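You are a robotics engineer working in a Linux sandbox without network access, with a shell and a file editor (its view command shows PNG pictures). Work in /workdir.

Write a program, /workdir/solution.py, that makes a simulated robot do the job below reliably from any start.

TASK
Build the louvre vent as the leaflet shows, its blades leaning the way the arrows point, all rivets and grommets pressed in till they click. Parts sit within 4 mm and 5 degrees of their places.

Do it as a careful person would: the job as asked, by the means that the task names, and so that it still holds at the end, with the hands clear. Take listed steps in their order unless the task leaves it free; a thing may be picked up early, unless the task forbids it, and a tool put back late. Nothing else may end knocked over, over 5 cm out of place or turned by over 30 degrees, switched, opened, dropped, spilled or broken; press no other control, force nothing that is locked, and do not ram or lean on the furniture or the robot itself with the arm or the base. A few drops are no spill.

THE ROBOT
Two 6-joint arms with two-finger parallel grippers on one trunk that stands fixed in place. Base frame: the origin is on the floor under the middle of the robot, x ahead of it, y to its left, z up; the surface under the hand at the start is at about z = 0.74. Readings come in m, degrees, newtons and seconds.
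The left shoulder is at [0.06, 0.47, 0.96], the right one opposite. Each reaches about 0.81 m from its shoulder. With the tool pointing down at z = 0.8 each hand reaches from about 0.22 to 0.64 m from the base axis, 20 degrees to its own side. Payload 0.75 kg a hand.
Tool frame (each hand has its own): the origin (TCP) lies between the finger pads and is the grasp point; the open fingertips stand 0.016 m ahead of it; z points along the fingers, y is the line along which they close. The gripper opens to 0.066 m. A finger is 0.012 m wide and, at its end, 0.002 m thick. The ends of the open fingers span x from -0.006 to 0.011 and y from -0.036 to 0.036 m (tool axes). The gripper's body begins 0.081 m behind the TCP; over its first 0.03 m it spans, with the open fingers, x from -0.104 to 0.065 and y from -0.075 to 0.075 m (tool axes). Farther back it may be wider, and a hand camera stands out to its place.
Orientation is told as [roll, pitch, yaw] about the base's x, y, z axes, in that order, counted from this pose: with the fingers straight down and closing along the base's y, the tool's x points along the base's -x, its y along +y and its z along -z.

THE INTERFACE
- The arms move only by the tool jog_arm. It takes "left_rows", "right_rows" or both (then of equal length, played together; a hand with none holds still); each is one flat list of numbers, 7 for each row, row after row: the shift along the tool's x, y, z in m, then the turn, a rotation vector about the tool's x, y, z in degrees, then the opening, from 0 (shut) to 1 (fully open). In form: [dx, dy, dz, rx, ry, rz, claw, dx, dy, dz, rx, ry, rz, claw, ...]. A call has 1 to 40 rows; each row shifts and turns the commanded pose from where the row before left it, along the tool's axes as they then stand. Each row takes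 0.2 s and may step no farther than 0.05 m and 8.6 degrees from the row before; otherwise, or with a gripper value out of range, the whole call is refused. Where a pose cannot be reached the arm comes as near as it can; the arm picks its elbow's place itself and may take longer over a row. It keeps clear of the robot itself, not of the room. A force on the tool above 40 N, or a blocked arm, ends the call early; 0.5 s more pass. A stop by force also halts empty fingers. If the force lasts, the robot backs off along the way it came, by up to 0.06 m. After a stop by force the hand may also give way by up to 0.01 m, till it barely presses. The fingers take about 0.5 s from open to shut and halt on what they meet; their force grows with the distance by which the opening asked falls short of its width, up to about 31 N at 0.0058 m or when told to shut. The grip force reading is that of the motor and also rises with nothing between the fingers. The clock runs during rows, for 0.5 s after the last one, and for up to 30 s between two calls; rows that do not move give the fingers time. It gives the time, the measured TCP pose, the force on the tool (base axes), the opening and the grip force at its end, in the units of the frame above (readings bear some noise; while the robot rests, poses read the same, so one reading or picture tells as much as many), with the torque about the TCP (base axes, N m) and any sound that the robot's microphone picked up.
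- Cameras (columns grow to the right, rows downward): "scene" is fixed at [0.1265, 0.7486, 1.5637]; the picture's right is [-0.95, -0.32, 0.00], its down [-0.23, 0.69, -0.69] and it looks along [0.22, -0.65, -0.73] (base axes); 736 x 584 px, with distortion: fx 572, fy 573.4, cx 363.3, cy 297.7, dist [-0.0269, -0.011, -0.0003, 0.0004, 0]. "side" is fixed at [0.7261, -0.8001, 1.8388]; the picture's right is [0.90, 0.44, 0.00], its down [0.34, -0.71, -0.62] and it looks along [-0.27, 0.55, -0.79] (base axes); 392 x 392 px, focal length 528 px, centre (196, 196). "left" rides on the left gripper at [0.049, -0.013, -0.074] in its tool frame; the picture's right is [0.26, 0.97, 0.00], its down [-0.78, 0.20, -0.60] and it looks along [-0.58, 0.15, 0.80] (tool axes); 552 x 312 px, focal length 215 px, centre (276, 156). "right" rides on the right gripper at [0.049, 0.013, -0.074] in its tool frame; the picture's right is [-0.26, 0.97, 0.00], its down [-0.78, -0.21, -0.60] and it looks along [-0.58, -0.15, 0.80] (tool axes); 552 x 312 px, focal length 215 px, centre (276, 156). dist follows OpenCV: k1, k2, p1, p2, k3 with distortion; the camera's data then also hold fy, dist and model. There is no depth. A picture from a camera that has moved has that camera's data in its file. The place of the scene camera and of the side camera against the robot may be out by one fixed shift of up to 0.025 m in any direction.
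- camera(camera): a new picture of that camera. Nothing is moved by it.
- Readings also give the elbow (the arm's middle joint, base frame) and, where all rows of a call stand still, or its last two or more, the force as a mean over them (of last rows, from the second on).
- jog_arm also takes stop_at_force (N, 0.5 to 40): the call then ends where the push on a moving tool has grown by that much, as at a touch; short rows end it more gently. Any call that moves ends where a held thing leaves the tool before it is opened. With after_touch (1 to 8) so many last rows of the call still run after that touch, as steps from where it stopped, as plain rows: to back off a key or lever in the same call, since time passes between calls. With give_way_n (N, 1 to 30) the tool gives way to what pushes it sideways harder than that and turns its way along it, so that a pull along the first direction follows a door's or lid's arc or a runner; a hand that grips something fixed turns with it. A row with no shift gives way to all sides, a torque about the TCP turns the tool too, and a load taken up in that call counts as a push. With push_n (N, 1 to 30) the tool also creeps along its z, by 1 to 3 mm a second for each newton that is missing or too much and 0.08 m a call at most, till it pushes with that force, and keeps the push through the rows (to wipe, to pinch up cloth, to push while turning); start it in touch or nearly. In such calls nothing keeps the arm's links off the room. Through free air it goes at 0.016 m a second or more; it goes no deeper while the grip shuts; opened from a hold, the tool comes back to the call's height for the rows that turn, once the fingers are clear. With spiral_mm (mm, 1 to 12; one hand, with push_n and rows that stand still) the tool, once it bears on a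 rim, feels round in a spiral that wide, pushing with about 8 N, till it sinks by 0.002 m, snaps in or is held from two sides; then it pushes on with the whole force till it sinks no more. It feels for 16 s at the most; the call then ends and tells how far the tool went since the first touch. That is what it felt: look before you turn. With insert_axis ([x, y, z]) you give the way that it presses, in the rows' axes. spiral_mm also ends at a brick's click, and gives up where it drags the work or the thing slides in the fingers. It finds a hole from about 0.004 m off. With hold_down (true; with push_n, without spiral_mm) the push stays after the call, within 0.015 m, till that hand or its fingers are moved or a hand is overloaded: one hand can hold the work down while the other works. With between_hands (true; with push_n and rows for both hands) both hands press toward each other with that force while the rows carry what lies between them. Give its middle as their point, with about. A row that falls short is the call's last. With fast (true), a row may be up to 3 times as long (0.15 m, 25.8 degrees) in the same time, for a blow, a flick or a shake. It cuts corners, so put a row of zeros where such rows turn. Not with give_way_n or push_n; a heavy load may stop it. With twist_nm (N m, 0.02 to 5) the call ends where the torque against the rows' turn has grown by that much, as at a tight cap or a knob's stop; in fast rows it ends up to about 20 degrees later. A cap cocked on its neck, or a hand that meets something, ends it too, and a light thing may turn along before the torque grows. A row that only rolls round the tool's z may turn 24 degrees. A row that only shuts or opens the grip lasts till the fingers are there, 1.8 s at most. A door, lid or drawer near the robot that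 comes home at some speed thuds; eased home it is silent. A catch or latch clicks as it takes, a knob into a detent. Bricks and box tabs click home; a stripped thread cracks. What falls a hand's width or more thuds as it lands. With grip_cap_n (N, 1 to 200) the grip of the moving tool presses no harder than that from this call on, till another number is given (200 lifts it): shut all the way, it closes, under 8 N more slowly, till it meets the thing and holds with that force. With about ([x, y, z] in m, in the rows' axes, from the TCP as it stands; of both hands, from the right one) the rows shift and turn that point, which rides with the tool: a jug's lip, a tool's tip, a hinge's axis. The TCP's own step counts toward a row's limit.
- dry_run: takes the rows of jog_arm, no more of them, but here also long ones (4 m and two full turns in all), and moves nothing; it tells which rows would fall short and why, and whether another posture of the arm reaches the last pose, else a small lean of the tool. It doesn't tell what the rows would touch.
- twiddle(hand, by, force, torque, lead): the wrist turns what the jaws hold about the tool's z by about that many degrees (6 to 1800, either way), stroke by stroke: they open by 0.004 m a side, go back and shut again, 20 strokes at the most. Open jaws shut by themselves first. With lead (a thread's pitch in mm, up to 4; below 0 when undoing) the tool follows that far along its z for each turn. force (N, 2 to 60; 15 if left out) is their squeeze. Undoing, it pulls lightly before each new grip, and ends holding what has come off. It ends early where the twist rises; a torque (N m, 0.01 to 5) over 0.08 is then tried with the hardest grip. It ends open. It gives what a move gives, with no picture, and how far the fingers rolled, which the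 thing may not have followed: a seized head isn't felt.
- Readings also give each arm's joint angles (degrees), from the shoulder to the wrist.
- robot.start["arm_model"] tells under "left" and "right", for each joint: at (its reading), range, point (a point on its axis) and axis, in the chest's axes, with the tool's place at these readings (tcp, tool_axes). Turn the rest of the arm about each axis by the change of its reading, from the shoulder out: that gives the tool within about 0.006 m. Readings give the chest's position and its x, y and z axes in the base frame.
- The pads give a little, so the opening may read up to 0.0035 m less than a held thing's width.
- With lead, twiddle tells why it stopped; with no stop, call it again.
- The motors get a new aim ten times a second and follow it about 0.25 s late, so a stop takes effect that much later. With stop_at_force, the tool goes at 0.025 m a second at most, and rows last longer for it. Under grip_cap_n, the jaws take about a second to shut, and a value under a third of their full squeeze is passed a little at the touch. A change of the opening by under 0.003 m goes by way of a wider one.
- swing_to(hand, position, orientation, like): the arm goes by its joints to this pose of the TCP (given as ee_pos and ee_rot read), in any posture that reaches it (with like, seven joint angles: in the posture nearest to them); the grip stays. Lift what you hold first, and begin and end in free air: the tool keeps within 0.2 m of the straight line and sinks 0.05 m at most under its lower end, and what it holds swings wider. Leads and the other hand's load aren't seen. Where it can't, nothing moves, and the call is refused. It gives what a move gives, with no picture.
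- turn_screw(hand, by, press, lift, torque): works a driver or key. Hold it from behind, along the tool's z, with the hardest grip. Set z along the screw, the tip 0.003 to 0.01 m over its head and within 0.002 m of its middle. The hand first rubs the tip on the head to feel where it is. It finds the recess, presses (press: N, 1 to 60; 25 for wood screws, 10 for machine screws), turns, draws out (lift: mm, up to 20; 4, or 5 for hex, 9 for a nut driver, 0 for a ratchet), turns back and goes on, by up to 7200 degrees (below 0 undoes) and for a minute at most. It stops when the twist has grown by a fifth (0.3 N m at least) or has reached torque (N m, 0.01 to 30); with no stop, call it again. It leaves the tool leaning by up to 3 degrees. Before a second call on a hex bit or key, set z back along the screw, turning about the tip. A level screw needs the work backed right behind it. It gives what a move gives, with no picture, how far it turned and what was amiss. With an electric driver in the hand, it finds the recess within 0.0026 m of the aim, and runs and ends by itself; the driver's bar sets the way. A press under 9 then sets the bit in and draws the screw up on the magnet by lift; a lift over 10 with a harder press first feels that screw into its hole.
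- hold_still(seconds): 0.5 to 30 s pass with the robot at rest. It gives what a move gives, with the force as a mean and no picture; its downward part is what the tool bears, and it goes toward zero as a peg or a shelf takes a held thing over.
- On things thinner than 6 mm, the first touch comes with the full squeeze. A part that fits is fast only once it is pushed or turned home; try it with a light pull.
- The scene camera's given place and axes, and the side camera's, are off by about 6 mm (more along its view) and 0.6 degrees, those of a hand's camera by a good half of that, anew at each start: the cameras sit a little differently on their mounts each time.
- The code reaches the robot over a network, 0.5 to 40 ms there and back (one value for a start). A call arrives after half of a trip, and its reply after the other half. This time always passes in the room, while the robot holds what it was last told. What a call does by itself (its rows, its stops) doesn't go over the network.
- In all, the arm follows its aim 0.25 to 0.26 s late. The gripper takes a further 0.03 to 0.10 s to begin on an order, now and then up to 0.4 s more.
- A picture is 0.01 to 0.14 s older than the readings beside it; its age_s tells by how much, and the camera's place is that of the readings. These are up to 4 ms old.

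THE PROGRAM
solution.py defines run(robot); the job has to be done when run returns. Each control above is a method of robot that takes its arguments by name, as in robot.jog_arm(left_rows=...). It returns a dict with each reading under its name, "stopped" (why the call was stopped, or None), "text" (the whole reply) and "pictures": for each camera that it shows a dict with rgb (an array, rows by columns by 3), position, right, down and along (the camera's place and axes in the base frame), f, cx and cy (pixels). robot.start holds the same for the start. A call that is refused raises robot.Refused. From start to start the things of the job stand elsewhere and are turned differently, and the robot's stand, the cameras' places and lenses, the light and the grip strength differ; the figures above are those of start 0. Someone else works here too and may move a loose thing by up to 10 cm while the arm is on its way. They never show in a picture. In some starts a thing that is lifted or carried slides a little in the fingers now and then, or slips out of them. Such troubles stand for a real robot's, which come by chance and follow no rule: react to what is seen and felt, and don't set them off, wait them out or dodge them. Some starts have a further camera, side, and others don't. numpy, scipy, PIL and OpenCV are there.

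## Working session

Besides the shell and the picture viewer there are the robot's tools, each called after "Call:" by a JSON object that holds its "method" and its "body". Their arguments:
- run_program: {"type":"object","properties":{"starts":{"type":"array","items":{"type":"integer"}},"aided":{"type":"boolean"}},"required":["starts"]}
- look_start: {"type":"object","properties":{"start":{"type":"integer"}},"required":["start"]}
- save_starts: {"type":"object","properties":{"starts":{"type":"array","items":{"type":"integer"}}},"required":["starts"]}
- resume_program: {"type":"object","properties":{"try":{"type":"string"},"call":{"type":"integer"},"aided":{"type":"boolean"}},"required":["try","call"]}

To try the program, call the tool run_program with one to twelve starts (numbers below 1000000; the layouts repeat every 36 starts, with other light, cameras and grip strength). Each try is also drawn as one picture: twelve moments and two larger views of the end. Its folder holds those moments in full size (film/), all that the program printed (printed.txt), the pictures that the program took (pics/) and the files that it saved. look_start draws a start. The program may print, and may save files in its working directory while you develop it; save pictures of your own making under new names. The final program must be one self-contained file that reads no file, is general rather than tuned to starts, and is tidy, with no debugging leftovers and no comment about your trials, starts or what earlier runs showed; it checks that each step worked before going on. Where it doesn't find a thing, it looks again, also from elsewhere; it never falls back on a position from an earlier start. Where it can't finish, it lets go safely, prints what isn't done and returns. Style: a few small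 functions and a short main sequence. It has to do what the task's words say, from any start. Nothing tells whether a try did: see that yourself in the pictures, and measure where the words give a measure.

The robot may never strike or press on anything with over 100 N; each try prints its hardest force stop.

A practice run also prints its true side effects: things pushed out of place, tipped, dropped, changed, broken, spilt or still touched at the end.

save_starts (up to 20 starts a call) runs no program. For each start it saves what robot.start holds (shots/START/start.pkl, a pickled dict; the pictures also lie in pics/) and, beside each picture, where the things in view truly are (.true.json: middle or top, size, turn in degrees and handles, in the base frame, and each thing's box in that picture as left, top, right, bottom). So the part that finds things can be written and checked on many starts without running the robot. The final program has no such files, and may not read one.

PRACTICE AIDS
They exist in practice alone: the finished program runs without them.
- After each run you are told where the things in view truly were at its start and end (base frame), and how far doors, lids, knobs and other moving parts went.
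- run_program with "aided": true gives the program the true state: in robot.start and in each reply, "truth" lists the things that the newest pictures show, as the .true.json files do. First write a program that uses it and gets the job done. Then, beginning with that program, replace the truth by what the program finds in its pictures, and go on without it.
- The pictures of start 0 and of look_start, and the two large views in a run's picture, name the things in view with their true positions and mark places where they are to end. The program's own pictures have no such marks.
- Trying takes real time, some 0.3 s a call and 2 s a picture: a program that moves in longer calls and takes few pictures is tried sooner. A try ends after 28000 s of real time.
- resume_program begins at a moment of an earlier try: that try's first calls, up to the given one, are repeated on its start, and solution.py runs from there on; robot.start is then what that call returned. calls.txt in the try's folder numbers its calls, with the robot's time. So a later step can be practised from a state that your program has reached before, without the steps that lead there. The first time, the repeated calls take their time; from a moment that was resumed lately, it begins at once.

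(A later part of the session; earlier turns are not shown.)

```bash
cd /workdir; cat src/g_arm.py src/h_cell.py src/i_find.py
```

```text
# ---------------------------------------------------------------- moving an arm

class Trouble(Exception):
    """A step did not go as it should."""


def raised(T, mm):
    return shift(z=mm * MM) @ T


class Arm:
    def __init__(self, cell, hand):
        self.cell, self.hand, self.side = cell, hand, 1 if hand == "left" else -1
        self.claw, self.q, self.aim, self.held, self.view, self.parked = 1.0, None, None, None, None, False
        self.bias, self.friction = np.zeros(6), FRICTION
        self.offsets = Guess(cell.belief, np.zeros(6), np.diag((np.array([1.2, 0.6, 0.8, 3, 1.5, 1.8]) * DEG) ** 2))
        self.flex = Guess(cell.belief, np.zeros(6), doubt_of(0.8, 0.2))
        self.mount = Guess(cell.belief, MOUNTS[hand], doubt_of(3, 0.35))
        self.read(cell.robot.start)

    def read(self, reply):
        axes = Rotation.from_euler("xyz", reply[self.hand + "_ee_rot"], degrees=True).as_matrix() @ DOWN
        self.note(pose(reply[self.hand + "_ee_pos"], axes))
        self.opening, self.force = reply[self.hand + "_opening"], np.array(reply[self.hand + "_wrist_force"])

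    def note(self, T):
        """Takes a reading of the tool's pose. What was learnt of the arm's flex fades as its posture changes."""
        q = joints_for(self.hand, T)
        keep = 1 if self.q is None else np.exp(-np.abs(q - self.q) @ [2, 2, 1.5, 1, 1, 0.7])
        self.q, self.flex.value = q, self.flex.value * keep
        self.flex.fade(keep, (1 - keep ** 2) * doubt_of(0.7, 0.2) + (1 - keep) ** 3 * doubt_of(2.5, 0.5))

    def pose(self, q=None):
        """Where the tool truly is when the joints read q."""
        return chain(self.hand, (self.q if q is None else q) + self.offsets.value)[0] @ nudge(self.flex.value)

    def eye(self):
        return self.pose() @ self.mount.value

    def joints(self, T):
        return joints_for(self.hand, T @ inv(nudge(self.flex.value))) - self.offsets.value

    def margin(self, T):
        """Degrees that the joints have to spare at this pose."""
        q = self.joints(T)
        return np.minimum(q - LOWEST, HIGHEST - q).min() / DEG

    def room(self, T, opening=None, ignore=()):
        """The gap in mm between the hand, with what it holds, and everything else."""
        points = hand_points(self.opening if opening is None else opening)
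        if self.held and self.held not in ignore:
            points = np.r_[points, carry(self.held.place.value, self.held.shape.surface())]
        return self.cell.clearance(carry(T, points), ignore) / MM

    def command(self, q):
        return chain(self.hand, np.clip(q - sag(self.hand, q), LOWEST - 4 * DEG, HIGHEST + 3.7 * DEG))[0]

    def swing(self, q):
        """Goes to these joint readings through free air, and so makes the commanded pose known."""
        T = self.command(q)
        self.cell.take(self.cell.robot.swing_to(hand=self.hand, position=T[:3, 3].tolist(), like=np.insert(q / DEG, 2, 0).tolist(),
                                                orientation=Rotation.from_matrix(T[:3, :3] @ DOWN).as_euler("xyz", degrees=True).tolist()))
        self.aim, self.adrift = T, False

    def send(self, aims):
        """Plays commanded poses, one a row."""
        rows = []
        for T in aims:
            step = gap(self.aim, T)
            for left in range(int(max(np.linalg.norm(step[:3]) / 0.047, np.linalg.norm(step[3:]) / DEG / 8.4)) + 1, 0, -1):
                step = gap(self.aim, T) / left
                rows.append([*step[:3], *step[3:] / DEG, self.claw])
                self.aim = self.aim @ nudge(step)
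        for first in range(0, len(rows), 40):
            reply = self.cell.take(self.cell.robot.jog_arm(**{self.hand + "_rows": np.ravel(rows[first:first + 40]).tolist()}))
            if reply["stopped"] or "short by" in reply["text"]:
                self.aim, self.adrift = chain(self.hand, self.q)[0], True
                raise Trouble(f"the {self.hand} arm was stopped")

    def follow(self, path, push=None):
        """Runs through joint readings, leading each joint by its friction and by what the push (N) needs.

        Without a push the way is free, so the arm learns its friction from where it ends, and then rests."""
        T, jacobian = chain(self.hand, self.q)
        effort = 0 if push is None else jacobian[:3].T @ (push @ T[:3, :3]) / STIFFNESS
        ways = np.clip((np.diff([self.q, *path], axis=0) + effort) / (0.05 * DEG), -1, 1)
        aims = [self.command(q + effort + self.bias + self.friction * way) for q, way in zip(path, ways)]
        self.send(aims + [aims[-1]] + (push is None) * [aims[-1], self.command(path[-1] + self.bias)])
        if push is None:
            miss = np.clip(path[-1] - self.q, -0.4 * DEG, 0.4 * DEG) * [0.25, 0.3, 0.25, 0.1, 0.2, 0.1]
            self.bias = np.clip(self.bias + miss, -0.7 * DEG, 0.7 * DEG)
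            self.friction = np.clip(self.friction + miss * ways[-1], 0.5 * FRICTION, 1.5 * FRICTION)

    def line(self, start, end, speed):
        way = gap(start, end)
        count = int(max(np.linalg.norm(way[:3]), np.linalg.norm(way[3:]) / 4) / (0.2 * speed)) + 1
        return [np.clip(self.joints(start @ nudge(way * share)), LOWEST - 3 * DEG, HIGHEST + 2 * DEG) for share in np.arange(1, count + 1) / count]

    def glide(self, T, speed=0.06, push=None):
        self.follow(self.line(self.pose(), T, speed), push)

    def relax(self):
        self.send([self.command(self.q + self.bias)])

    def error(self, T):
        """How far the fingertips are from a pose, in mm; the height counts less."""
        way = carry(T, FINGERTIP) - carry(self.pose(), FINGERTIP)
        return max(np.linalg.norm(way * [1, 1, 0.6]), 0.06 * np.linalg.norm(gap(self.pose(), T)[3:])) / MM

    def settle(self, T, within, tries=6):
        """Corrects the pose in free air till it is within so many mm."""
        for attempt in range(tries):
            if self.error(T) < within * (1 + attempt / 8):
                break
            self.glide(T)

    def move(self, T):
        """Goes up, across and down to a pose, as low as is safe."""
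        start = self.pose()
        for height in max(start[2, 3], T[2, 3]) + np.arange(0, 0.2, 0.02):
            ends = [shift(z=height - end[2, 3]) @ end for end in (start, T)]
            first, last = [np.clip(self.joints(end), LOWEST, HIGHEST) for end in ends]
            count = int(np.abs((last - first) / DEG / [3, 3, 5, 7, 7, 7.5]).max() * 1.2) + 1
            across = [first + (last - first) * share for share in np.interp(np.arange(1, count + 1) / count, (0, 0.15, 0.85, 1), (0, 0.08, 0.92, 1))]
            if all(self.room(self.pose(q)) > 15 for q in across):
                break
        if self.adrift:
            self.glide(ends[0])
            self.swing(first)
        self.bias = self.bias * [0, 0.7, 0.3, 0, 0, 0]
        self.follow(self.line(self.pose(), ends[0], 0.1) + across + self.line(ends[1], T, 0.1))

    def park(self):
        if not self.parked:
            self.move(hand_pose((0.34, self.side * 0.42, 0.98), -self.side * 10, 10))
        self.parked = True

    def travel(self, T):
        for arm in self.cell.arms:
            if arm is not self:
                arm.park()
        self.parked = False
        self.move(T)

    def grip(self, width):
        self.claw = float(np.clip(width * MM / FULL_OPENING, 0, 1))
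        self.send([self.aim] * 3)

    def look(self, *things):
        """Takes a picture and finds the camera's place by the fixed things. Tells whether these things are where they are thought to be."""
        self.view = View(self)
        self.view.locate()
        return all([self.view.sees(thing) for thing in things])


# ---------------------------------------------------------------- the parts and the work place

Grasp = namedtuple("Grasp", "pose width cost")


def grasp_at(point, lean=0, yaw=0, beyond=0):
    """The tool's pose in a part's frame: its fingertips lie so far beyond the point, leaning about their closing line."""
    return hand_pose(np.array(point) * MM, yaw) @ spin(Y, -lean) @ pose(Z * beyond * MM - FINGERTIP)


def edge_grasps(width, spots, lowest, leans, yaw=0):
    """Grasps at spots (x, y, cost) that keep the fingertips' lower corner at the height lowest."""
    return [Grasp(grasp_at((x, y, lowest + 5 * abs(np.sin(lean * DEG))), lean, yaw), width, cost + abs(lean - 8) / 10)
            for x, y, cost in spots for lean in leans]


def pin_grasps(pin):
    """Grasps of a pin's head from above, from the side and from below, and of the whole pin by its ends."""
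    for lean, sign in itertools.product((0, 10, 20, 30, 40, 50, 60, 70, 120, 130, 135, 140), (1, -1)):
        up = 1.8 + 5 * np.sin(lean * DEG) + 2.5 * abs(np.cos(lean * DEG))
        T = grasp_at((0, 0, up if lean < 90 else pin.height - up), sign * lean, beyond=2.5)
        yield Grasp(T, 2 * pin.radius, abs(min(lean, 70) - 12) / 10 + (sign < 0))
    for sign in (1, -1):
        yield Grasp(at(0, 0, (pin.height - pin.stem) / 2) @ spin(X, sign * 90) @ grasp_at((0, 0, -4.5)), pin.height + pin.stem, 6)


class Kind:
    """What all parts of one sort share: shape, grasps, how many turns about z leave them alike and, for pins, their tint."""

    def __init__(self, name, shape, grasps, turns, tint=None):
        self.name, self.shape, self.grasps, self.tint = name, shape, sorted(grasps, key=lambda grasp: grasp.cost), tint
        self.turns = [spin(Z, 360 * k / turns) for k in range(turns)]


GROMMET_SHAPE, RIVET_SHAPE = Pin(8.8, 9.5, (0.75, 1.8), 4, 6.5, 3.4), Pin(7.2, 10, (0.8, 2.2), 2.8, 12)
BORDERS = [(x, y, -x / 24) for x in (-12, -36, -60) for y in (86, -86)]
GROMMET = Kind("grommet", GROMMET_SHAPE, pin_grasps(GROMMET_SHAPE), 24, ((-1, 0, 0), -4.4))
RIVET = Kind("rivet", RIVET_SHAPE, pin_grasps(RIVET_SHAPE), 24, ((0, -1, 0), 0.3))
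SCREEN = Kind("screen", screen_shape(), edge_grasps(10, ((0, 0, 0), (-8, 0, 1)), 7, (0, 10, 15, 20)), 2)
COMB = Kind("comb", comb_shape(), edge_grasps(11, ((0, -7, 0), (0, -31, 2)), 39, (0, 10, 20, 30, 40), 90), 1)
BLADE = Kind("blade", blade_shape(), edge_grasps(3, ((0, 0, 0), (0, -15, 0.3), (0, -30, 1)), 37, (0, 10, 20, 30), 90), 2)
FRAME = Kind("frame", frame_shape(), edge_grasps(24, BORDERS, 4, (0, 10, 20, 30, 40)) + edge_grasps(24, BORDERS, 4, (0, -15, -30), 180), 1)


class Part(Thing):
    def __init__(self, cell, kind, place, doubt):
        super().__init__(cell, kind.name, kind.shape, cell.board, place, doubt)
        self.kind = kind


class Seat:
    """A place for a part. It is entered over depth mm; the fingers let go early mm short of it; a snap seat is pressed."""

    def __init__(self, carrier, place, depth=0, early=0, snaps=False, cost=0):
        self.carrier, self.place, self.depth, self.early, self.snaps, self.cost = carrier, place, depth, early, snaps, cost

    def way(self):
        """The direction that leads out of the seat."""
        way = (self.carrier.pose() @ self.place)[:3, 2]
        return way if way[2] > 0.5 else Z

    def pose(self, out=0):
        return pose(self.way() * out * MM) @ self.carrier.pose() @ self.place


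class Cell:
    def __init__(self, robot):
        self.robot, self.belief, self.things, self.snaps = robot, Belief(), [], 0
        self.arms = Arm(self, "left"), Arm(self, "right")
        Thing(self, "robot", robot_shape(), None, np.eye(4), np.zeros((6, 6)))
        self.board = Thing(self, "board", board_shape(), None, shift(0.57, -0.02, 0.752), doubt_of([100, 100, 4], [0.1, 0.1, 5]))
        self.housing = Thing(self, "housing", housing_shape(), self.board, np.eye(4), doubt_of([0.6, 0.6, 0.1], [0.02, 0.02, 0.3]))
        self.landmarks = [self.housing, self.board]
        self.grommets = [Part(self, GROMMET, at(-205, 189.5 + 55 * k, PLATE - 0.5), doubt_of([0.8, 0.8, 0.5], 0.5)) for k in range(4)]
        self.screen = Part(self, SCREEN, at(42, -285.5, 0), doubt_of([3, 3, 0.2], [0.1, 0.1, 1]))
        self.combs = [Part(self, COMB, at(x, -0.5, 0), doubt_of([0.6, 2, 0.2], [0.1, 0.7, 0.3])) for x in (-155, -210)]
        self.blades = [Part(self, BLADE, at(-65 - 31 * k, -285.5, 0), doubt_of([0.6, 2, 0.2], [0.1, 1.5, 0.3])) for k in range(6)]
        self.frame = Part(self, FRAME, at(20, 300, -200), doubt_of(1, 1))
        self.rivets = [Part(self, RIVET, at(-180, 280, -200), doubt_of(1, 1)) for _ in range(4)]

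    def clearance(self, points, ignore=()):
        things = [thing for thing in self.things if thing not in ignore and thing.carrier not in self.arms]
        return min(thing.shape.distance(carry(inv(thing.pose()), points)) for thing in things)

    def take(self, reply):
        for arm in self.arms:
            arm.read(reply)
        self.snaps += "snap" in reply["text"] or "click" in reply["text"]
        return reply


# ---------------------------------------------------------------- finding things

def look_at(cell, point, distance, slant=0):
    """Brings the nearer hand's camera over a point, slanting by at least so many degrees, and takes a picture."""
    arm = min(cell.arms, key=lambda arm: np.linalg.norm(point - SHOULDERS[arm.hand]) - 0.03 * arm.side)
    spot = MOUNTS[arm.hand][:3, 3] + distance * unit([-0.25, 0, 1])
    poses = [hand_pose(point, toward, lean, toward) @ pose(-spot * far)
             for far in (1, 1.3) for lean in range(slant - 14, 55, 7) for toward in (0, heading(point - SHOULDERS[arm.hand]))]
    arm.claw = 1.0
    arm.travel(max(poses, key=lambda T: min(arm.margin(T), arm.room(T, FULL_OPENING) - 15, 5)))
    arm.look()
    return arm.view


def calibrate(arm):
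    """Takes up a known pose and learns the camera's place on the hand from the fingers."""
    arm.swing(joints_for(arm.hand, hand_pose((0.36, arm.side * 0.17, 1.04), 0, 15)))
    view = View(arm)
    view.blocked[:] = False
    view.fit(finger_outline(arm.opening), lambda: inv(arm.mount.value))


def find_housing(cell):
    """Finds the housing, and with it the board, its racks and the table."""
    places = flat_places(cell.board.pose(), (0.15, 0.2), range(-12, 13, 4))
    for (x, y), arm in itertools.product(((0.42, 0.1), (0.5, 0.15), (0.38, 0)), cell.arms):
        arm.travel(hand_pose((x, arm.side * y, 1.02), -arm.side * 20, 22, -arm.side * 40))
        view = View(arm)
        quality, T = view.best_of(cell.housing.shape, view.likeliest(cell.housing.shape, places, 6), doubt_of([10, 10, 8], 3))
        if quality > FOUND:
            cell.board.place.reset(pose((*T[:2, 3], 0.752), turn(Z * heading(T[:3, 0]) * DEG)), doubt_of([25, 25, 3], [0.1, 0.1, 4]))
            if view.locate():
                return Thing(cell, "table", table_shape(), None, cell.board.pose(), np.zeros((6, 6)))
    raise Trouble("the housing was not found")


def rest_poses(cell, pin, eye, point):
    """How a pin may stand or lie on something, if its head is seen along the ray from the eye through the point."""
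    half, board = pin.shape.height / 2, cell.board.pose()
    stances = [(np.eye(4), pin.shape.stem + half), (spin(X, 180), half)]
    stances += [(spin(Z, yaw) @ spin(Y, 90), pin.shape.radius) for yaw in range(0, 360, 20)]
    for level, (stance, height) in itertools.product((TABLE, 0, 8, PLATE), stances):
        head = eye + (point - eye) * (board[2, 3] + (level + height) * MM - eye[2]) / (point - eye)[2]
        foot = head - Z * height * MM
        if cell.clearance(np.array([foot - 2 * MM * Z]), [pin]) < 3 * MM and cell.clearance(np.array([foot + 4 * MM * Z]), [pin]) > 0:
            yield pose(head) @ stance @ at(0, 0, -half)


def level_doubt(T, mm, degrees):
    """The doubt of a part at the pose T, told along and about the room's axes."""
    return moved_doubt(pose(axes=T[:3, :3].T), doubt_of(mm, degrees))


def strays(view, pin):
    """Blobs of a pin's tint that no other pin accounts for."""
    eye = view.arm.eye()[:3, 3]
    known = [carry(other.pose(), Z * 5 * MM) - eye for other in view.cell.things if other.shape is pin.shape and other is not pin]
    return [point for point in view.blobs(*pin.kind.tint)
            if all(np.linalg.norm(np.cross(unit(point - eye), other)) > 11 * MM or other[2] < -0.45 for other in known)]


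def identify(cell, pin, point):
    """Has a close look at a blob, and takes it for the pin if it has its shape."""
    view = look_at(cell, point, 0.14, 25)
    near = [blob for blob in strays(view, pin) if np.linalg.norm(blob - point) < 0.03]
    if not near:
        return False
    point, others = min(near, key=lambda blob: np.linalg.norm(blob - point)), view.others(pin)
    fits = [view.best_of(pin.shape, [T], level_doubt(T, [2, 2, 0.5], [0.5, 0.5, 7]), others) for T in rest_poses(cell, pin, view.arm.eye()[:3, 3], point)]
    quality, T = max(fits, key=lambda fit: fit[0], default=(0, None))
    if quality > FOUND:
        pin.hand_over(cell.board, level_doubt(T, [2, 2, 0.5], [0.5, 0.5, 5]), inv(cell.board.pose()) @ T)
    return quality > FOUND and view.sees(pin)


def spot_flat(view, part, point):
    """Looks in one picture for a part that lies flat, turned any way, near a point."""
    board = view.cell.board
    poses = view.likeliest(part.shape, flat_places(pose((*point[:2], board.pose()[2, 3])), (0.12, 0.12), range(0, 180, 4)), 3)
    doubt = doubt_of([5, 5, 3], [2, 2, 3])
    quality, T = view.best_of(part.shape, [T @ spin(Z, yaw) for T in poses for yaw in (0, 90, 180, 270)], doubt, view.others(part))
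    if quality > FOUND:
        part.hand_over(board, doubt, inv(board.pose()) @ T)
    return quality > FOUND and view.sees(part)


def seek(cell, *parts):
    """Finds parts of one kind, looking first where they were expected and then all over the work place."""
    missing, first = list(parts), parts[0].pose()[:3, 3] * [1, 1, 0] + Z * cell.board.pose()[2, 3]
    points = carry(cell.board.pose(), [(x, y, 0) for x in (-0.21, -0.08, 0.08) for y in (-0.28, 0.05, 0.36)])
    for part in parts:
        part.hand_over(cell.board, doubt_of(1, 1), inv(cell.board.pose()) @ pose(first - 0.2 * Z))
    for point in [first, *sorted(points, key=lambda point: np.linalg.norm(point - first))]:
        view = look_at(cell, point, 0.36)
        if parts[0].kind.tint:
            for blob in strays(view, missing[0])[:6]:
                if missing and identify(cell, missing[0], blob):
                    missing.pop(0)
        elif spot_flat(view, missing[0], point):
            missing.pop(0)
        if not missing:
            return
    raise Trouble(f"a {parts[0].name} was not found")
```

```bash
cd /workdir; cat src/j_hold.py src/k_main.py; cat debug.py body.py build.py lg.sh sh.py
```

```text
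# ---------------------------------------------------------------- choosing a grasp

GAPE, NEVER = 10, 1000
Move = namedtuple("Move", "cost arm grasp seat turn")


def strain(arm, T):
    """What it costs the joints to take a pose and to come to it from above."""
    if T[2, 2] > -0.3:
        return NEVER
    margin = min(arm.margin(T), arm.margin(raised(T, 30)))
    return NEVER if margin < 0 else max(0, 12 - margin) ** 2 / 12 + abs(arm.joints(T)[5]) / 2 + 5 * abs(T[2, 1])


def easiest(arm, poses, opening, ignore):
    """The cost and the number of the best of some poses for the hand."""
    costs, best = [strain(arm, T) for T in poses], (NEVER, 0)
    for k in np.argsort(costs):
        if costs[k] >= best[0]:
            break
        room = arm.room(raised(poses[k], 3), opening * MM, ignore)
        best = min(best, (costs[k] + max(0, 4 - room) * 2 if room > 1 else NEVER, k))
    return best


def plan(cell, part, start, seats):
    """The cheapest way to take a part from the pose start to one of the seats with one grasp."""
    turns, best = part.kind.turns, Move(NEVER, None, None, None, None)
    for grasp, arm in itertools.product(part.kind.grasps, cell.arms):
        if grasp.cost >= best.cost:
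            break
        taking, first = easiest(arm, [start @ T @ grasp.pose for T in turns], grasp.width + GAPE, [part])
        for seat in seats if grasp.cost + taking < best.cost else ():
            goal = seat.pose(seat.early)
            placing, last = easiest(arm, [goal @ T @ grasp.pose for T in turns], grasp.width + 4, [part])
            cost = grasp.cost + taking + placing + seat.cost
            if cost < best.cost:
                best = Move(cost, arm, grasp._replace(pose=turns[first] @ grasp.pose), seat, turns[last] @ inv(turns[first]))
    return best


def holes(cell):
    """The rivets' holes in the kit's plate."""
    return [Seat(cell.board, at(-150, 189.5 + 55 * k, PLATE), RIVET_SHAPE.stem) for k in range(4)]


def free(cell, part, seats):
    others = [thing.pose()[:3, 3] for thing in cell.things if thing is not part]
    return [seat for seat in seats if np.linalg.norm(others - seat.pose()[:3, 3], axis=1).min() > 0.025]


def rests(cell, part):
    """Free places where a part can be set down to be taken anew."""
    board, shape, upright = cell.board, part.shape, part.pose()[2, 2]
    if part.kind is SCREEN:
        return [Seat(board, at(-186, 0, 46.5))]
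    if part.kind is FRAME:
        return [Seat(board, at(10, 275, 0) @ spin(Z, yaw)) for yaw in (0, 90, -90)]
    if not part.kind.tint:
        return []
    spots = [at(-180, 125, 0), at(-180, -130, 0)]
    lying = [Seat(board, spot @ at(0, 0, shape.radius) @ spin(Z, yaw) @ spin(Y, 90), cost=8) for spot in spots for yaw in (0, 90, 180, 270)]
    standing = [Seat(board, spot @ at(0, 0, shape.stem), cost=2 if part.kind is GROMMET else 8) for spot in spots]
    return free(cell, part, lying * int(upright < 0.5) + (standing + holes(cell) * (part.kind is RIVET)) * int(upright > -0.5))


def next_move(cell, part, seats):
    """Plans the move to a seat or, where that is much easier, to a resting place on the way."""
    best = plan(cell, part, part.pose(), seats)
    for rest in rests(cell, part) if best.cost > 12 else ():
        first = plan(cell, part, part.pose(), [rest])
        if first.cost + 5 < best.cost:
            cost = first.cost + min(plan(cell, part, rest.pose(), seats).cost, 100) + 5
            best = first._replace(cost=cost) if cost < best.cost else best
    if best.cost >= NEVER:
        raise Trouble(f"no hand can bring the {part.name} to its place")
    return best


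# ---------------------------------------------------------------- picking up and putting down

def take_hold(arm, thing, grasp):
    """Shuts the fingers on a thing, steering by the hand's camera."""
    arm.claw = (grasp.width + GAPE) * MM / FULL_OPENING
    arm.travel(raised(thing.pose() @ grasp.pose, 45))
    for within in (2.5, 1.5):
        if not arm.look(thing):
            raise Trouble(f"the {thing.name} is not where it was")
        arm.settle(raised(thing.pose() @ grasp.pose, 16), within)
    arm.glide(thing.pose() @ grasp.pose, 0.03)
    arm.settle(thing.pose() @ grasp.pose, 1.0, 4)
    arm.grip(0)


def pick(arm, part, grasp):
    take_hold(arm, part, grasp)
    place = inv(arm.pose()) @ part.pose()
    part.hand_over(arm, moved_doubt(inv(place) @ pose(FINGERTIP), doubt_of([1, 0.8, 1], [1.5, 1.5, 1])), place)
    arm.held = part
    if abs(arm.opening / MM - grasp.width + 1.5) > 2.5:
        raise Trouble(f"the {part.name} was not gripped")
    arm.glide(raised(arm.pose(), 20), 0.04)


def check_hold(arm, seat):
    """Looks where the seat is and how the held part sits in the fingers, where it may have slid."""
    part, centre = arm.held, inv(arm.held.place.value) @ pose(FINGERTIP)
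    part.place.fade(1, moved_doubt(centre, doubt_of([0.4, 0.05, 0.4], [0.2, 0.7, 0.1])))
    if not arm.look(seat.carrier):
        arm.flex.fade(1, doubt_of(5, 1))
        if not arm.look(seat.carrier):
            raise Trouble(f"the {part.name}'s place is not seen")
    if not arm.view.sees(part):
        part.place.fade(1, moved_doubt(centre, doubt_of([3, 0.3, 3], [1, 6, 1])))
        if not arm.view.sees(part):
            raise Trouble(f"the {part.name} is not seen in the hand")


def enter(arm, seat, tool):
    """Lines the held part up over its seat and lowers it in. Where it lands on the rim it is lifted and tried again."""
    for offset in ((0, 0), (0, 0), (0.8, 0), (-0.8, 0), (0, 0.8), (0, -0.8)):
        aside = pose(seat.pose()[:3, :2] @ offset * MM)
        arm.settle(tool(seat.depth + 4), 2)
        check_hold(arm, seat)
        arm.settle(aside @ tool(seat.depth + 3), 0.8)
        for out in sorted({max(seat.depth - 6, seat.early), seat.early}, reverse=True):
            arm.glide(aside @ tool(out), 0.02, push=np.zeros(3))
            if (arm.pose() - tool(out))[:3, 3] @ seat.way() > 2.8 * MM:
                break
        else:
            return
        arm.glide(tool(seat.depth + 4), 0.03)
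    raise Trouble(f"the {arm.held.name} does not go in")


def press(arm, tool, snaps):
    """Pushes the held pin home, harder and harder, till it is heard to snap."""
    for force in (5, 10, 15, 20, 26):
        if arm.cell.snaps > snaps:
            return
        arm.glide(tool(0), push=-Z * force)
    if arm.cell.snaps == snaps:
        raise Trouble(f"the {arm.held.name} does not click")


def sits(arm, part, goal):
    arm.look(part.carrier)
    seen, miss = arm.view.sees(part), gap(goal(), part.pose())
    return seen and np.linalg.norm(miss[:3]) < 3 * MM and np.linalg.norm(miss[3:]) < 3.5 * DEG


def put(move):
    arm, seat, part, snaps = move.arm, move.seat, move.arm.held, move.arm.cell.snaps

    def tool(out):
        return seat.pose(out) @ move.turn @ inv(part.place.value)

    arm.travel(tool(seat.depth + 22))
    check_hold(arm, seat)
    enter(arm, seat, tool)
    if seat.snaps:
        press(arm, tool, snaps)
    arm.relax()
    arm.grip(move.grasp.width + 5)
    arm.held = None
    part.hand_over(seat.carrier, doubt_of([1, 1, 1 + seat.early / 4], [1, 1, 0.7]), seat.place @ move.turn)
    arm.cell.housing.loosen([0.3, 0.3, 0], [0, 0, 0.15])
    arm.glide(pose(seat.way() * 25 * MM) @ arm.pose())
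    arm.claw = (move.grasp.width + 25) * MM / FULL_OPENING
    arm.glide(raised(arm.pose(), 15))
    if not sits(arm, part, lambda: seat.pose() @ move.turn):
        raise Trouble(f"the {part.name} does not sit in its place")


def bring(cell, part, seats):
    """Brings a part to one of the seats, by way of resting places if need be."""
    for _ in range(4):
        move = next_move(cell, part, seats)
        pick(move.arm, part, move.grasp)
        put(move)
        if move.seat in seats:
            return
    raise Trouble(f"the {part.name} could not be brought to its place")


# ---------------------------------------------------------------- sliding the board

SWERVE = 0.85
RAILS = [Grasp(grasp_at((x, side * 54.7, 6), lean), 14, cost) for x, lean, cost in ((-185, 0, 0), (-223, 20, 3)) for side in (-1, 1)]


def pull(arm, way):
    """Moves the gripped board along a level way, learning the force that it takes. Tells how far it went."""
    start, push, count = arm.pose(), 14 * unit(way), int(np.linalg.norm(way) / 0.008) + 1
    for share in np.r_[np.arange(1, count + 1) / count, 1]:
        goal = pose(way * share) @ start
        arm.glide(goal, 0.04, push)
        push = np.clip(push + 800 * (goal - arm.pose())[:3, 3], [-26, -10, -4], [26, 10, 4])
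    arm.relax()
    return (arm.pose() - start)[:3, 3] * [1, 1, 0]


def next_leg(cell, goal):
    """The arm, the rail and the way for the next stretch. Each rail turns the board a little, so they are used by turns."""
    way, askew, legs = (goal - cell.board.pose())[:3, 3], gap(cell.board.pose(), goal)[5], []
    riding = [thing for thing in cell.things if thing.carrier or thing is cell.board]
    for arm, rail in itertools.product(cell.arms, RAILS):
        mends = -np.sign(rail.pose[1, 3] * way[0]) * askew / SWERVE
        length = np.clip((abs(way[0]) + mends) / 2 + 0.004, min(0.02, abs(way[0])), min(0.07, abs(way[0])))
        leg, T = np.array([np.sign(way[0]) * length, np.clip(way[1], -0.05 * length, 0.05 * length), 0]), cell.board.pose() @ rail.pose
        cost = rail.cost + sum(easiest(arm, [end], rail.width + GAPE, ignore)[0] for end, ignore in ((T, []), (pose(leg) @ T, riding)))
        legs.append((cost - 300 * mends, arm, rail, leg))
    cost, *leg = min(legs, key=lambda leg: leg[0])
    if cost > NEVER / 2:
        raise Trouble("no hand can slide the board")
    return leg


def slide_board(cell, goal, within):
    """Slides the board, with all that is on it, by the rails of its comb rack, to within so many mm of a pose."""
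    board = cell.board
    for _ in range(8):
        if abs(goal[0, 3] - board.pose()[0, 3]) < within * MM:
            return
        arm, rail, leg = next_leg(cell, goal)
        take_hold(arm, board, rail)
        moved, hold = pull(arm, leg), pose(rail.pose[:3, 3])
        arm.grip(rail.width + GAPE)
        swerve = hold @ spin(Z, -np.sign(hold[1, 3]) * SWERVE * moved[0] / DEG) @ inv(hold)
        board.place.reset(pose(moved) @ board.pose() @ swerve, moved_doubt(hold, doubt_of([3, 3, 0.7], [0.1, 0.1, 1.2])))
        arm.glide(raised(arm.pose(), 50))
        arm.claw = 1.0
        arm.move(raised(board.pose() @ grasp_at((-120, rail.pose[1, 3] / MM, 0), 20), 170))
        arm.look(board)
    raise Trouble("the board does not slide")


# ---------------------------------------------------------------- the job

WORKING_DISTANCE = 0.463


def gather_rivets(cell):
    """Stands the loose rivets in the plate's holes, where they ride safely with the board."""
    seek(cell, cell.frame)
    seek(cell, *cell.rivets)
    for rivet in cell.rivets:
        bring(cell, rivet, free(cell, rivet, holes(cell)))


def fit_grommets(cell):
    for grommet, (x, y) in zip(cell.grommets, ((1, -1), (-1, -1), (1, 1), (-1, 1))):
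        bring(cell, grommet, [Seat(cell.housing, at(x * 55, y * 122.3, 8), GROMMET_SHAPE.stem, snaps=True)])


def fit_screen(cell):
    bring(cell, cell.screen, [Seat(cell.housing, at(0, 0, 4), 56, 1)])


def fit_combs(cell):
    for comb, side in zip(cell.combs, (-1, 1)):
        bring(cell, comb, [Seat(cell.housing, at(0, side * 86.5, 7) @ spin(Z, -90), 53, 16)])
        cell.landmarks.append(comb)


def fit_blades(cell):
    for blade, slot in zip(cell.blades, (2, 1, 0, 5, 4, 3)):
        right, left = [comb.place.value[:3, 3] for comb in cell.combs]
        between = shift((left + right)[0] / 2) @ spin(Z, heading(left - right) - 90)
        bring(cell, blade, [Seat(cell.housing, between @ at(-49.5 + 24 * slot, 0, 25.5) @ spin(Y, -SLOT_LEAN), 36, 10)])


def fit_frame(cell):
    cell.frame.loosen([4, 4, 1], [1, 1, 2])
    bring(cell, cell.frame, [Seat(cell.housing, at(0, 0, 51), 9)])
    cell.landmarks = [cell.frame, cell.housing, cell.board]


def fit_rivets(cell):
    rivets = sorted(cell.rivets, key=lambda rivet: rivet.pose()[1, 3])
    for rivet, (x, y) in zip(rivets, ((1, -1), (-1, -1), (1, 1), (-1, 1))):
        bring(cell, rivet, [Seat(cell.frame, at(x * 94, y * 62.2, 12), RIVET_SHAPE.stem, snaps=True)])


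def run(robot):
    cell = Cell(robot)
    for arm in cell.arms:
        calibrate(arm)
    find_housing(cell)
    home = cell.board.pose()
    gather_rivets(cell)
    slide_board(cell, shift(min(WORKING_DISTANCE - home[0, 3], 0)) @ home, 9)
    for step in (fit_grommets, fit_screen, fit_combs, fit_blades, fit_frame, fit_rivets):
        step(cell)
    slide_board(cell, home, 4)
    for arm in cell.arms:
        arm.park()


# ================================================================ development hooks
import pickle, time, traceback
np.set_printoptions(precision=1, suppress=True, linewidth=220)
LOG, TXT, FITS, NP = [], [], [], [0]
def say(*a):
    TXT.append(' '.join(str(x) for x in a))
def show6(e): return np.r_[e[:3] * 1e3, e[3:] / DEG].round(1)
class Spy:
    def __init__(s, robot): s.r = robot; s.start = robot.start; s.Refused = robot.Refused; s.n = 0; s.truth = robot.start.get('truth'); s.t = 0
    def __getattr__(s, name):
        def call(**k):
            s.n += 1
            try: r = getattr(s.r, name)(**k)
            except s.r.Refused as e: say('REFUSED', s.n, name, e); LOG.append((name, k, str(e))); raise
            LOG.append((name, k, {a: (b if a != 'pictures' else {c: {u: v for u, v in p.items() if u != 'rgb'} for c, p in b.items()}) for a, b in r.items()}))
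            s.t = r.get('t', s.t)
            if name == 'camera': NP[0] += 1; s.truth = r.get('truth')
            else:
                extra = [l for l in r['text'].split('\n') if not l.startswith(('t:', 'left_', 'right_', 'chest', 'left joints', 'right joints'))]
                if extra or r['stopped']: say(f'  ! call {s.n} t{s.t}', r['stopped'], ' | '.join(extra)[:300])
            return r
        return call
_fit = View.fit
def fit(self, shape, function, others=()):
    a = function(); q = _fit(self, shape, function, others); b = function()
    name = next((t.name for t in self.cell.things if t.shape is shape), 'all')
    FITS.append((NP[0], self.arm.hand, name, q, a, b, self.arm.opening, self.arm.mount.value, None))
    if q > 0: say(f'    pic {NP[0]} {self.arm.hand[0]} {name} q{q:.2f}', show6(gap(a, b)))
    return q
View.fit = fit
_best = View.best_of
def best_of(self, shape, poses, doubt, others=()):
    q, T = _best(self, shape, poses, doubt, others)
    if q > 0.5 or len(poses) > 1: say(f'    best pic {NP[0]} q{q:.2f}', None if T is None else (T[:3, 3] * 1e3, T[:3, 2].round(1), round(heading(T[:3, 0]))))
    return q, T
View.best_of = best_of
SPY = []
def stamp(): return f'[call {SPY[0].n} t{SPY[0].t:.0f}]'
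def traced(name, before=None, after=None):
    f = globals()[name]
    def g(*a, **k):
        if before: say(name, stamp(), before(*a, **k))
        try: r = f(*a, **k)
        except Trouble as e:
            if not hasattr(e, 'told'): e.told = 1; say('TROUBLE', stamp(), name, e)
            raise
        if after: say(name + ' ->', stamp(), after(r, *a, **k))
        return r
    globals()[name] = g
def lean_of(T): return round(np.arccos(np.clip(-T[2, 2], -1, 1)) / DEG)
traced('next_move', None, lambda m, cell, part, seats: f'{part.name} {m.arm.hand} cost {m.cost:.1f} lean {lean_of(part.pose() @ m.grasp.pose)}>{lean_of(m.seat.pose() @ m.turn @ m.grasp.pose)} from {(inv(cell.board.pose()) @ part.pose())[:3, 3] * 1e3} to {m.seat.place[:3, 3] * 1e3} final {m.seat in seats}')
traced('take_hold', None, lambda r, arm, thing, grasp: f'opening {arm.opening * 1e3:.1f} err {show6(gap(thing.pose() @ grasp.pose, arm.pose()))} q {arm.q / DEG}')
traced('seek', lambda cell, *p: p[0].name, lambda r, cell, *p: [((inv(cell.board.pose()) @ x.pose())[:3, 3] * 1e3).round().tolist() + [round(float(x.pose()[2, 2]), 1), round(heading(x.pose()[:3, 0]))] for x in p])
traced('next_leg', None, lambda r, cell, goal: f'{r[0].hand} rail {r[1].pose[:3, 3] * 1e3} leg {r[2] * 1e3} left {show6(gap(cell.board.pose(), goal))}')
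traced('pull', None, lambda r, arm, way: f'{r * 1e3} F {arm.force}')
traced('slide_board', None, lambda r, cell, goal, w: show6(gap(cell.board.pose(), goal)))
traced('sits', None, lambda r, arm, part, goal: f'{r} {part.name} {show6(gap(goal(), part.pose()))}')
for n in ('pick', 'put', 'check_hold', 'press', 'find_housing'): traced(n)
_enter, _glide, WATCH = enter, Arm.glide, []
def enter(arm, seat, tool):
    WATCH[:] = [lambda: gap(tool(0) @ arm.held.place.value, arm.held.pose())]
    return _enter(arm, seat, tool)
def glide(self, T, speed=0.06, push=None):
    watch = push is not None and WATCH and self.held
    if watch: a = WATCH[0]()
    _glide(self, T, speed, push)
    if watch: say('  in', show6(a), '>', show6(WATCH[0]()), 'push', push[2], 'F', self.force)
Arm.glide = glide
def truth_of(cell, thing, centre):
    p = carry(thing.pose(), np.array(centre) * MM)
    T = [t for t in cell.robot.truth or [] if thing.name in t['name']]
    if T:
        t = min(T, key=lambda t: np.linalg.norm(t['centre'] - p)); say('  truth', thing.name, (t['centre'] - p) * 1e3, t['yaw'], t['tilt'])
def guarded(main):
    def run(robot):
        t0 = time.process_time(); spy = Spy(robot); SPY[:] = [spy]
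        try: main(spy)
        except Exception: say(traceback.format_exc()[-900:]); print(traceback.format_exc()[-200:])
        open('log.txt', 'w').write('\n'.join(TXT) + '\n')
        pickle.dump(({k: v for k, v in robot.start.items() if k != 'pictures'}, LOG, FITS), open('log.pkl', 'wb'))
        print('calls', spy.n, 'pics', NP[0], 'sim', spy.t, 'cpu', round(time.process_time() - t0))
    return run
def run(robot):
    cell = Cell(robot)
    for arm in cell.arms: calibrate(arm)
    find_housing(cell); home = cell.board.pose()
    y = round(home[1,3],2)
    def attempt(step):
        try: step(cell)
        except Trouble as e:
            say('FAILED', step.__name__, e)
            for arm in cell.arms:
                if arm.held: arm.relax(); arm.grip(40); arm.held.hand_over(cell.board, doubt_of(3,3)); arm.held=None; arm.glide(raised(arm.pose(),40))
    mode = {-0.03: 0, 0.02: 1, 0.07: 2, -0.13: 3}[min((-0.03,0.02,0.07,-0.13), key=lambda v: abs(v-y))]
    say('mode', mode)
    seek(cell, cell.frame)
    if mode == 1: attempt(gather_rivets)
    slide_board(cell, shift(min(WORKING_DISTANCE - home[0, 3], 0)) @ home, 9)
    for step in {0: (fit_screen, fit_combs, fit_blades), 1: (fit_frame, fit_rivets), 2: (fit_screen, fit_combs, fit_blades), 3: (fit_grommets, fit_screen, fit_frame)}[mode]: attempt(step)
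import glob,sys
core=''.join(open(f).read() for f in sorted(glob.glob('/workdir/src/*.py')))
if __name__=='__main__':
    s=core
    if len(sys.argv)>1: s+=open('/workdir/debug.py').read()+(open(sys.argv[1]).read() if sys.argv[1]!='dev' else '')+'\nrun = guarded(run)\n'
    compile(s,'solution.py','exec');open('/workdir/solution.py','w').write(s);print(len(s.split('\n')),'lines')
#!/bin/bash
# lg.sh run : short log
grep -v -e "all q0.[5-9]" -e "board q0.[5-9]" -e "housing q0.[5-9]" -e "^    best" -e "^seek \[" -e "^next_leg" -e "^take_hold" -e "^pull" runs/*$1/log.txt | sed 's/  */ /g; s/\[ /[/g; s/-0\. /0 /g; s/\. / /g' | cut -c1-170
# sh.py run cols scale picnos... : pictures with fitted outlines
exec(open('dv.py').read())
d,start,LOG,FITS,pics=load(sys.argv[1]);S={'board':board_shape(),'housing':housing_shape(),**{k.name:k.shape for k in(GROMMET,RIVET,SCREEN,COMB,BLADE,FRAME)}}
ims=[]
for a in sys.argv[4:]:
    n=int(a.rstrip('r'));F=[f for f in FITS if f[0]==n and f[2] in S and a[-1]!='r'];rgb=rgb_of(pics[n])
    im=draw(rgb,[(S[f[2]].seen_from(inv(f[5])[:3,3]),f[5]) for f in F],finger_mask(F[0][7],F[0][6]) if F else None,s=float(sys.argv[3]),gamma=.65)
    cv2.putText(im,f'{n} '+' '.join(f'{f[2]}{f[3]:.2f}' for f in F),(3,14),0,.5,(0,255,255));ims.append(im)
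sheet(ims,int(sys.argv[2]))
```

```bash
cd /workdir; ./lg.sh 011_start35; ls runs/011_start35; cat runs/011_start35/printed.txt
```

```text
mode 1
 pic 4 l frame q0.75 [0.1 0 -0.3 -0.1 -0.1 0 ]
seek -> [call 9 t18] [[24.0, 290.0, -4.0, 1.0, 1]]
 pic 5 l frame q0.74 [0 0 -0.2 0 0 0 ]
seek -> [call 11 t28] [[23.0, 291.0, -3.0, 1.0, 1]]
 pic 7 l rivet q0.62 [-0.1 0 0.1 0 0 0 ]
 pic 8 l rivet q0.61 [-0.2 0.1 0.4 0 0 0 ]
 pic 16 l rivet q0.61 [-0.1 0 0.2 0 0 0 ]
 pic 18 l rivet q0.68 [0.1 0 0 0.4 0 0 ]
seek -> [call 37 t124] [[-110.0, 197.0, 12.0, 1.0, 0], [-147.0, 426.0, -0.0, 1.0, 0], [-253.0, 6.0, 0.0, 1.0, 0], [-163.0, 135.0, 7.0, -0.0, 177]]
next_move -> [call 37 t124] rivet left cost 0.3 lean 10>10 from [-110.1 197.2 12 ] to [-150 354.5 13.3] final True
 pic 19 l rivet q0.62 [0 0.2 0.1 0 0 0 ]
 pic 20 l rivet q0.64 [0 0.2 -0.1 0 0 0 ]
 pic 21 l rivet q0.56 [-0.1 -0.9 -0.5 -0.4 0.1 0 ]
 pic 22 l rivet q0.60 [0 -0.1 -0.3 0.1 0.7 0 ]
 in [0.1 0.3 15.1 0.1 -0.1 0 ] > [-0.3 0.5 6.7 0.1 0 0 ] push 0.0 F [0.6 1.1 2.7]
 in [-0.3 0.5 6.7 0.1 0 0 ] > [-0.7 0.6 0.4 0.2 0.3 0 ] push 0.0 F [-0.8 0 2.5]
 pic 23 l rivet q0.62 [-0.9 -0.2 0 -0.1 -0.2 0 ]
sits -> [call 59 t154] True rivet [-0.7 -0.1 0 -0.1 -0.2 0 ]
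next_move -> [call 59 t154] rivet left cost 0.6 lean 10>10 from [-147.3 426 -0.4] to [-150 244.5 13.3] final True
 pic 24 l rivet q0.60 [-0.5 0.5 0.9 0 0 0 ]
 pic 25 l rivet q0.65 [-0.2 0.2 0.2 0 0 0 ]
 pic 26 l rivet q0.55 [0.4 0.6 -0.5 0 -0.5 0 ]
 pic 27 l rivet q0.59 [0.1 0.1 -0.3 -0.5 0.4 0 ]
 in [-0.4 -0.3 14.6 0 -0.1 0.1] > [3.9 0.9 12.8 0.3 -1.2 0.1] push 0.0 F [-3.2 2.8 17.4]
 pic 28 l rivet q0.60 [0.1 0.1 -0.2 -0.4 1 0 ]
 in [0.6 0.4 15 -0.1 -0.2 -0.1] > [-0.4 0.2 5.5 0.2 0.1 0 ] push 0.0 F [0.3 -0.6 2.8]
 in [-0.4 0.2 5.5 0.2 0.1 0 ] > [-0.2 -0.2 0.7 0.1 0.2 0 ] push 0.0 F [-0.5 0.4 3.2]
 pic 29 l rivet q0.62 [-0.2 -0.6 0.2 0 -0.1 0 ]
sits -> [call 83 t187] True rivet [-0.1 -0.5 0.2 0 -0.2 0 ]
next_move -> [call 83 t187] rivet left cost 0.5 lean 10>10 from [-252.8 5.9 0.2] to [-150 299.5 13.3] final True
 pic 30 l rivet q0.61 [-0.6 0.2 0.1 0 0 0 ]
 pic 31 l rivet q0.62 [0.1 0.3 0.1 0 0 0 ]
 pic 32 l rivet q0.62 [0 -0.1 -0.6 -0.4 -0.1 0 ]
 pic 33 l rivet q0.61 [0 0 -0.2 0.2 0.6 0 ]
 in [0.1 -0.3 15.6 -0.2 -0.1 0.2] > [-0.4 0 4.8 0.1 0.2 -0.5] push 0.0 F [-1.1 -0.4 2.3]
 in [-0.4 0 4.8 0.1 0.2 -0.5] > [-0.4 0.3 0.3 0 0.2 -0.1] push 0.0 F [-1.6 -1 6.1]
 pic 34 l rivet q0.62 [0 -0.1 0.3 -0.1 -0.1 0 ]
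sits -> [call 103 t217] True rivet [0 -0.1 0.3 -0.1 -0.1 0 ]
next_move -> [call 103 t217] rivet left cost 11.9 lean 33>60 from [-162.6 135 7 ] to [-150 189.5 13.3] final True
 pic 35 l rivet q0.61 [-0.1 -0.3 -0.1 0.1 0 0 ]
 pic 36 l rivet q0.66 [0 -0.1 0.2 0.2 0.1 0 ]
 pic 37 l rivet q0.58 [0.1 0.5 -0.4 0.4 0.1 0.1]
 pic 38 l rivet q0.59 [0.1 0 0 0.1 0.1 0 ]
 in [-0.4 0.1 14.8 -0.2 -0.1 -0.2] > [-1.4 -1.2 11.9 -0.6 0.2 -0.2] push 0.0 F [-5.3 6.2 12.1]
 pic 39 l rivet q0.58 [0.1 0 0 0.1 0.2 0 ]
 in [-0.7 0 15.3 0 0.4 -0.2] > [-1 -2.1 11.7 -0.5 -0.1 0 ] push 0.0 F [-5.6 6.1 12 ]
 pic 40 l rivet q0.60 [0.1 0 0 0 0.1 0 ]
 in [-0.5 -1.2 15 -0.3 0.1 0.1] > [-1 -2.8 11.7 -0.8 -0.1 0.1] push 0.0 F [-5.1 6.2 11.3]
 pic 41 l rivet q0.57 [0.1 0 -0.1 0.1 0.1 0 ]
 in [-0.4 0.5 15.1 0 0 -0.1] > [-0.7 -0.4 11.5 -0.5 -0.1 0 ] push 0.0 F [-5 6.9 11.3]
 pic 42 l rivet q0.58 [0 0 -0.1 0.1 0.1 0 ]
 in [0.6 -0.3 14.8 0 0.2 -0.1] > [1.8 -0.7 7.1 -0.4 -0.1 0 ] push 0.0 F [-1.2 5.5 3.6]
 in [1.8 -0.7 7.1 -0.4 -0.1 0 ] > [2 -0.9 1.2 -0.6 0 0.2] push 0.0 F [0.1 4.2 3.7]
 pic 43 l rivet q0.70 [-0.4 0.2 -0.2 0 0.2 0 ]
sits -> [call 143 t273] True rivet [-0.3 0.2 -0.1 0 0.2 0 ]
slide_board -> [call 182 t336] [-7.4 8.4 -2.1 -0.1 0 1.5]
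next_move -> [call 182 t336] frame left cost 1.7 lean 10>10 from [22.8 290.5 -3.1] to [0 0 51.] final True
 pic 50 l frame q0.76 [6.7 -1 -0.4 -0.6 -0.6 -0.4]
 pic 51 l frame q0.76 [0.6 0.1 0.2 0 0 0.1]
 pic 52 l frame q0.71 [0.3 0.7 0.5 -0.1 0.4 0.1]
 pic 53 l frame q0.72 [0.2 0.1 -0.3 0.3 0 0 ]
 in [0.7 0.7 11.1 0.3 -0.1 0.4] > [0 0.3 6.5 0.2 -0.2 0 ] push 0.0 F [-0.6 0.5 14.4]
 pic 54 l frame q0.74 [0.3 0 0.1 0 -0.5 0.1]
 in [-0.1 -0.7 12.1 -0.2 -0.1 -0.1] > [-0.3 1 4.4 -0.1 -0.4 0 ] push 0.0 F [-0.1 -0.4 2.8]
 in [-0.3 1 4.4 -0.1 -0.4 0 ] > [0.2 0.5 3 -0.1 -0.2 -0.2] push 0.0 F [-5.1 5 0.7]
 pic 55 l frame q0.63 [0.2 0.1 -0.1 0 -1.2 0.2]
 in [1.4 -0.1 12.9 -0.1 0 0 ] > [0.8 1.6 3.8 -0.1 -0.3 0 ] push 0.0 F [0.3 -0.3 3.2]
 in [0.8 1.6 3.8 -0.1 -0.3 0 ] > [1.6 0.2 2.9 0 -0.2 -0.2] push 0.0 F [-5.9 6.9 1.4]
 pic 56 l frame q0.64 [0.1 0 0 0 -0.9 0.1]
 in [-0.3 0.7 12 0 0.1 0.3] > [-1.1 1.3 1.9 0.2 -0.2 0.1] push 0.0 F [-0.4 0.6 1.6]
 in [-1.1 1.3 1.9 0.2 -0.2 0.1] > [1.7 -0.1 1.9 -0.1 -0.1 -0.2] push 0.0 F [-7.8 7.7 2.5]
 pic 57 l frame q0.60 [0.4 0.2 -0.3 0.4 -0.4 -0.1]
sits -> [call 221 t394] True frame [0.4 0.2 -0.3 0.4 -0.4 -0.1]
next_move -> [call 221 t394] rivet left cost 8.7 lean 50>50 from [-150.3 189.2 13.2] to [94 -62.2 12 ] final True
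 pic 58 l rivet q0.67 [0.1 -1 -0.7 0.2 0 -0.1]
 pic 59 l rivet q0.65 [0 -0.1 -0.3 0 0 0 ]
 pic 60 l frame q0.34 [0 0 0 0 0 0.]
 pic 61 l all q0.49 [-4.3 -9.3 3 0.8 -0.6 0.7]
 pic 61 l frame q0.61 [-0.4 0.6 -0.6 -0.5 -0.9 0.2]
 pic 61 l rivet q0.59 [-0.5 0.1 -0.1 0 0.3 0 ]
 pic 62 l frame q0.67 [-0.5 0.3 0 -0.1 -0.3 0.1]
 pic 62 l rivet q0.56 [-0.1 0 -0.1 0.2 0.4 0 ]
 in [0.5 0.1 13.8 -0.1 0.1 0.1] > [-1.5 1.9 14.2 0.1 0.9 -0.1] push 0.0 F [-5.4 3.3 4.7]
 pic 63 l frame q0.63 [-0.4 0.1 0.1 0 -0.2 0 ]
 pic 63 l rivet q0.56 [0 0 0 0.2 0.2 0 ]
 in [-0.4 -0.8 15.4 -0.1 0.1 0.3] > [-1.3 -1.3 12.2 0.1 0.5 0.2] push 0.0 F [-7 7.4 5.2]
 pic 64 l frame q0.67 [-0.2 0 0 0 -0.2 0 ]
 pic 64 l rivet q0.57 [0 0 0.1 0.1 0.1 0 ]
 in [-0.7 -1.2 14.9 -0.1 -0.1 0.1] > [-2.1 -1.1 12.5 0.3 0.4 0.1] push 0.0 F [-6.9 7.3 7.9]
 pic 65 l frame q0.65 [-0.2 0 0 0 -0.1 0 ]
 pic 65 l rivet q0.52 [0 0 0 0 0 0.]
 in [0.8 0.1 14 0 0.2 0.1] > [0.1 -0.6 7.2 0 0.2 0 ] push 0.0 F [-4.7 3.8 2.2]
 in [0.1 -0.6 7.2 0 0.2 0 ] > [-0.6 -0.9 3 0 0.4 0.2] push 0.0 F [-2.5 5.1 2.6]
 pic 66 l frame q0.63 [-0.2 0 0.2 0.1 -0.1 0 ]
 pic 66 l rivet q0.61 [0 0 0 -0.1 -0.2 0 ]
 in [0.5 -1.2 14.3 0.1 -0.2 0 ] > [1.2 -1.7 4.7 -0.2 -0.1 -0.1] push 0.0 F [-0.2 1.7 1.6]
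 in [1.2 -1.7 4.7 -0.2 -0.1 -0.1] > [0.3 -0.8 1.4 -0.1 0.1 0 ] push 0.0 F [-5.9 4.7 2.6]
 in [0.3 -0.8 1.4 -0.1 0.1 0 ] > [0.3 -0.5 1.3 0.1 0 0.2] push -5.0 F [-3.8 3.6 8.1]
 in [0.3 -0.5 1.3 0.1 0 0.2] > [0.1 -0.7 1.3 -0.2 0.3 0.1] push -10.0 F [-2.1 1.6 13.8]
 in [0.1 -0.7 1.3 -0.2 0.3 0.1] > [0.1 -0.7 1.4 0 0.4 0.1] push -15.0 F [1.9 -2.6 18.1]
 in [0.1 -0.7 1.4 0 0.4 0.1] > [0.3 -0.8 1.6 -0.1 0.2 0.3] push -20.0 F [0.6 -0.9 19.7]
 in [0.3 -0.8 1.6 -0.1 0.2 0.3] > [0.4 -1 1.5 -0.5 0.3 0 ] push -26.0 F [0.7 -1.4 23.3]
TROUBLE [call 265 t458] press the rivet does not click
FAILED fit_rivets the rivet does not click
calls.txt
film
film.png
log.pkl
log.txt
pics
printed.txt
solution.py
calls 268 pics 66 sim 461.9 cpu 62
```

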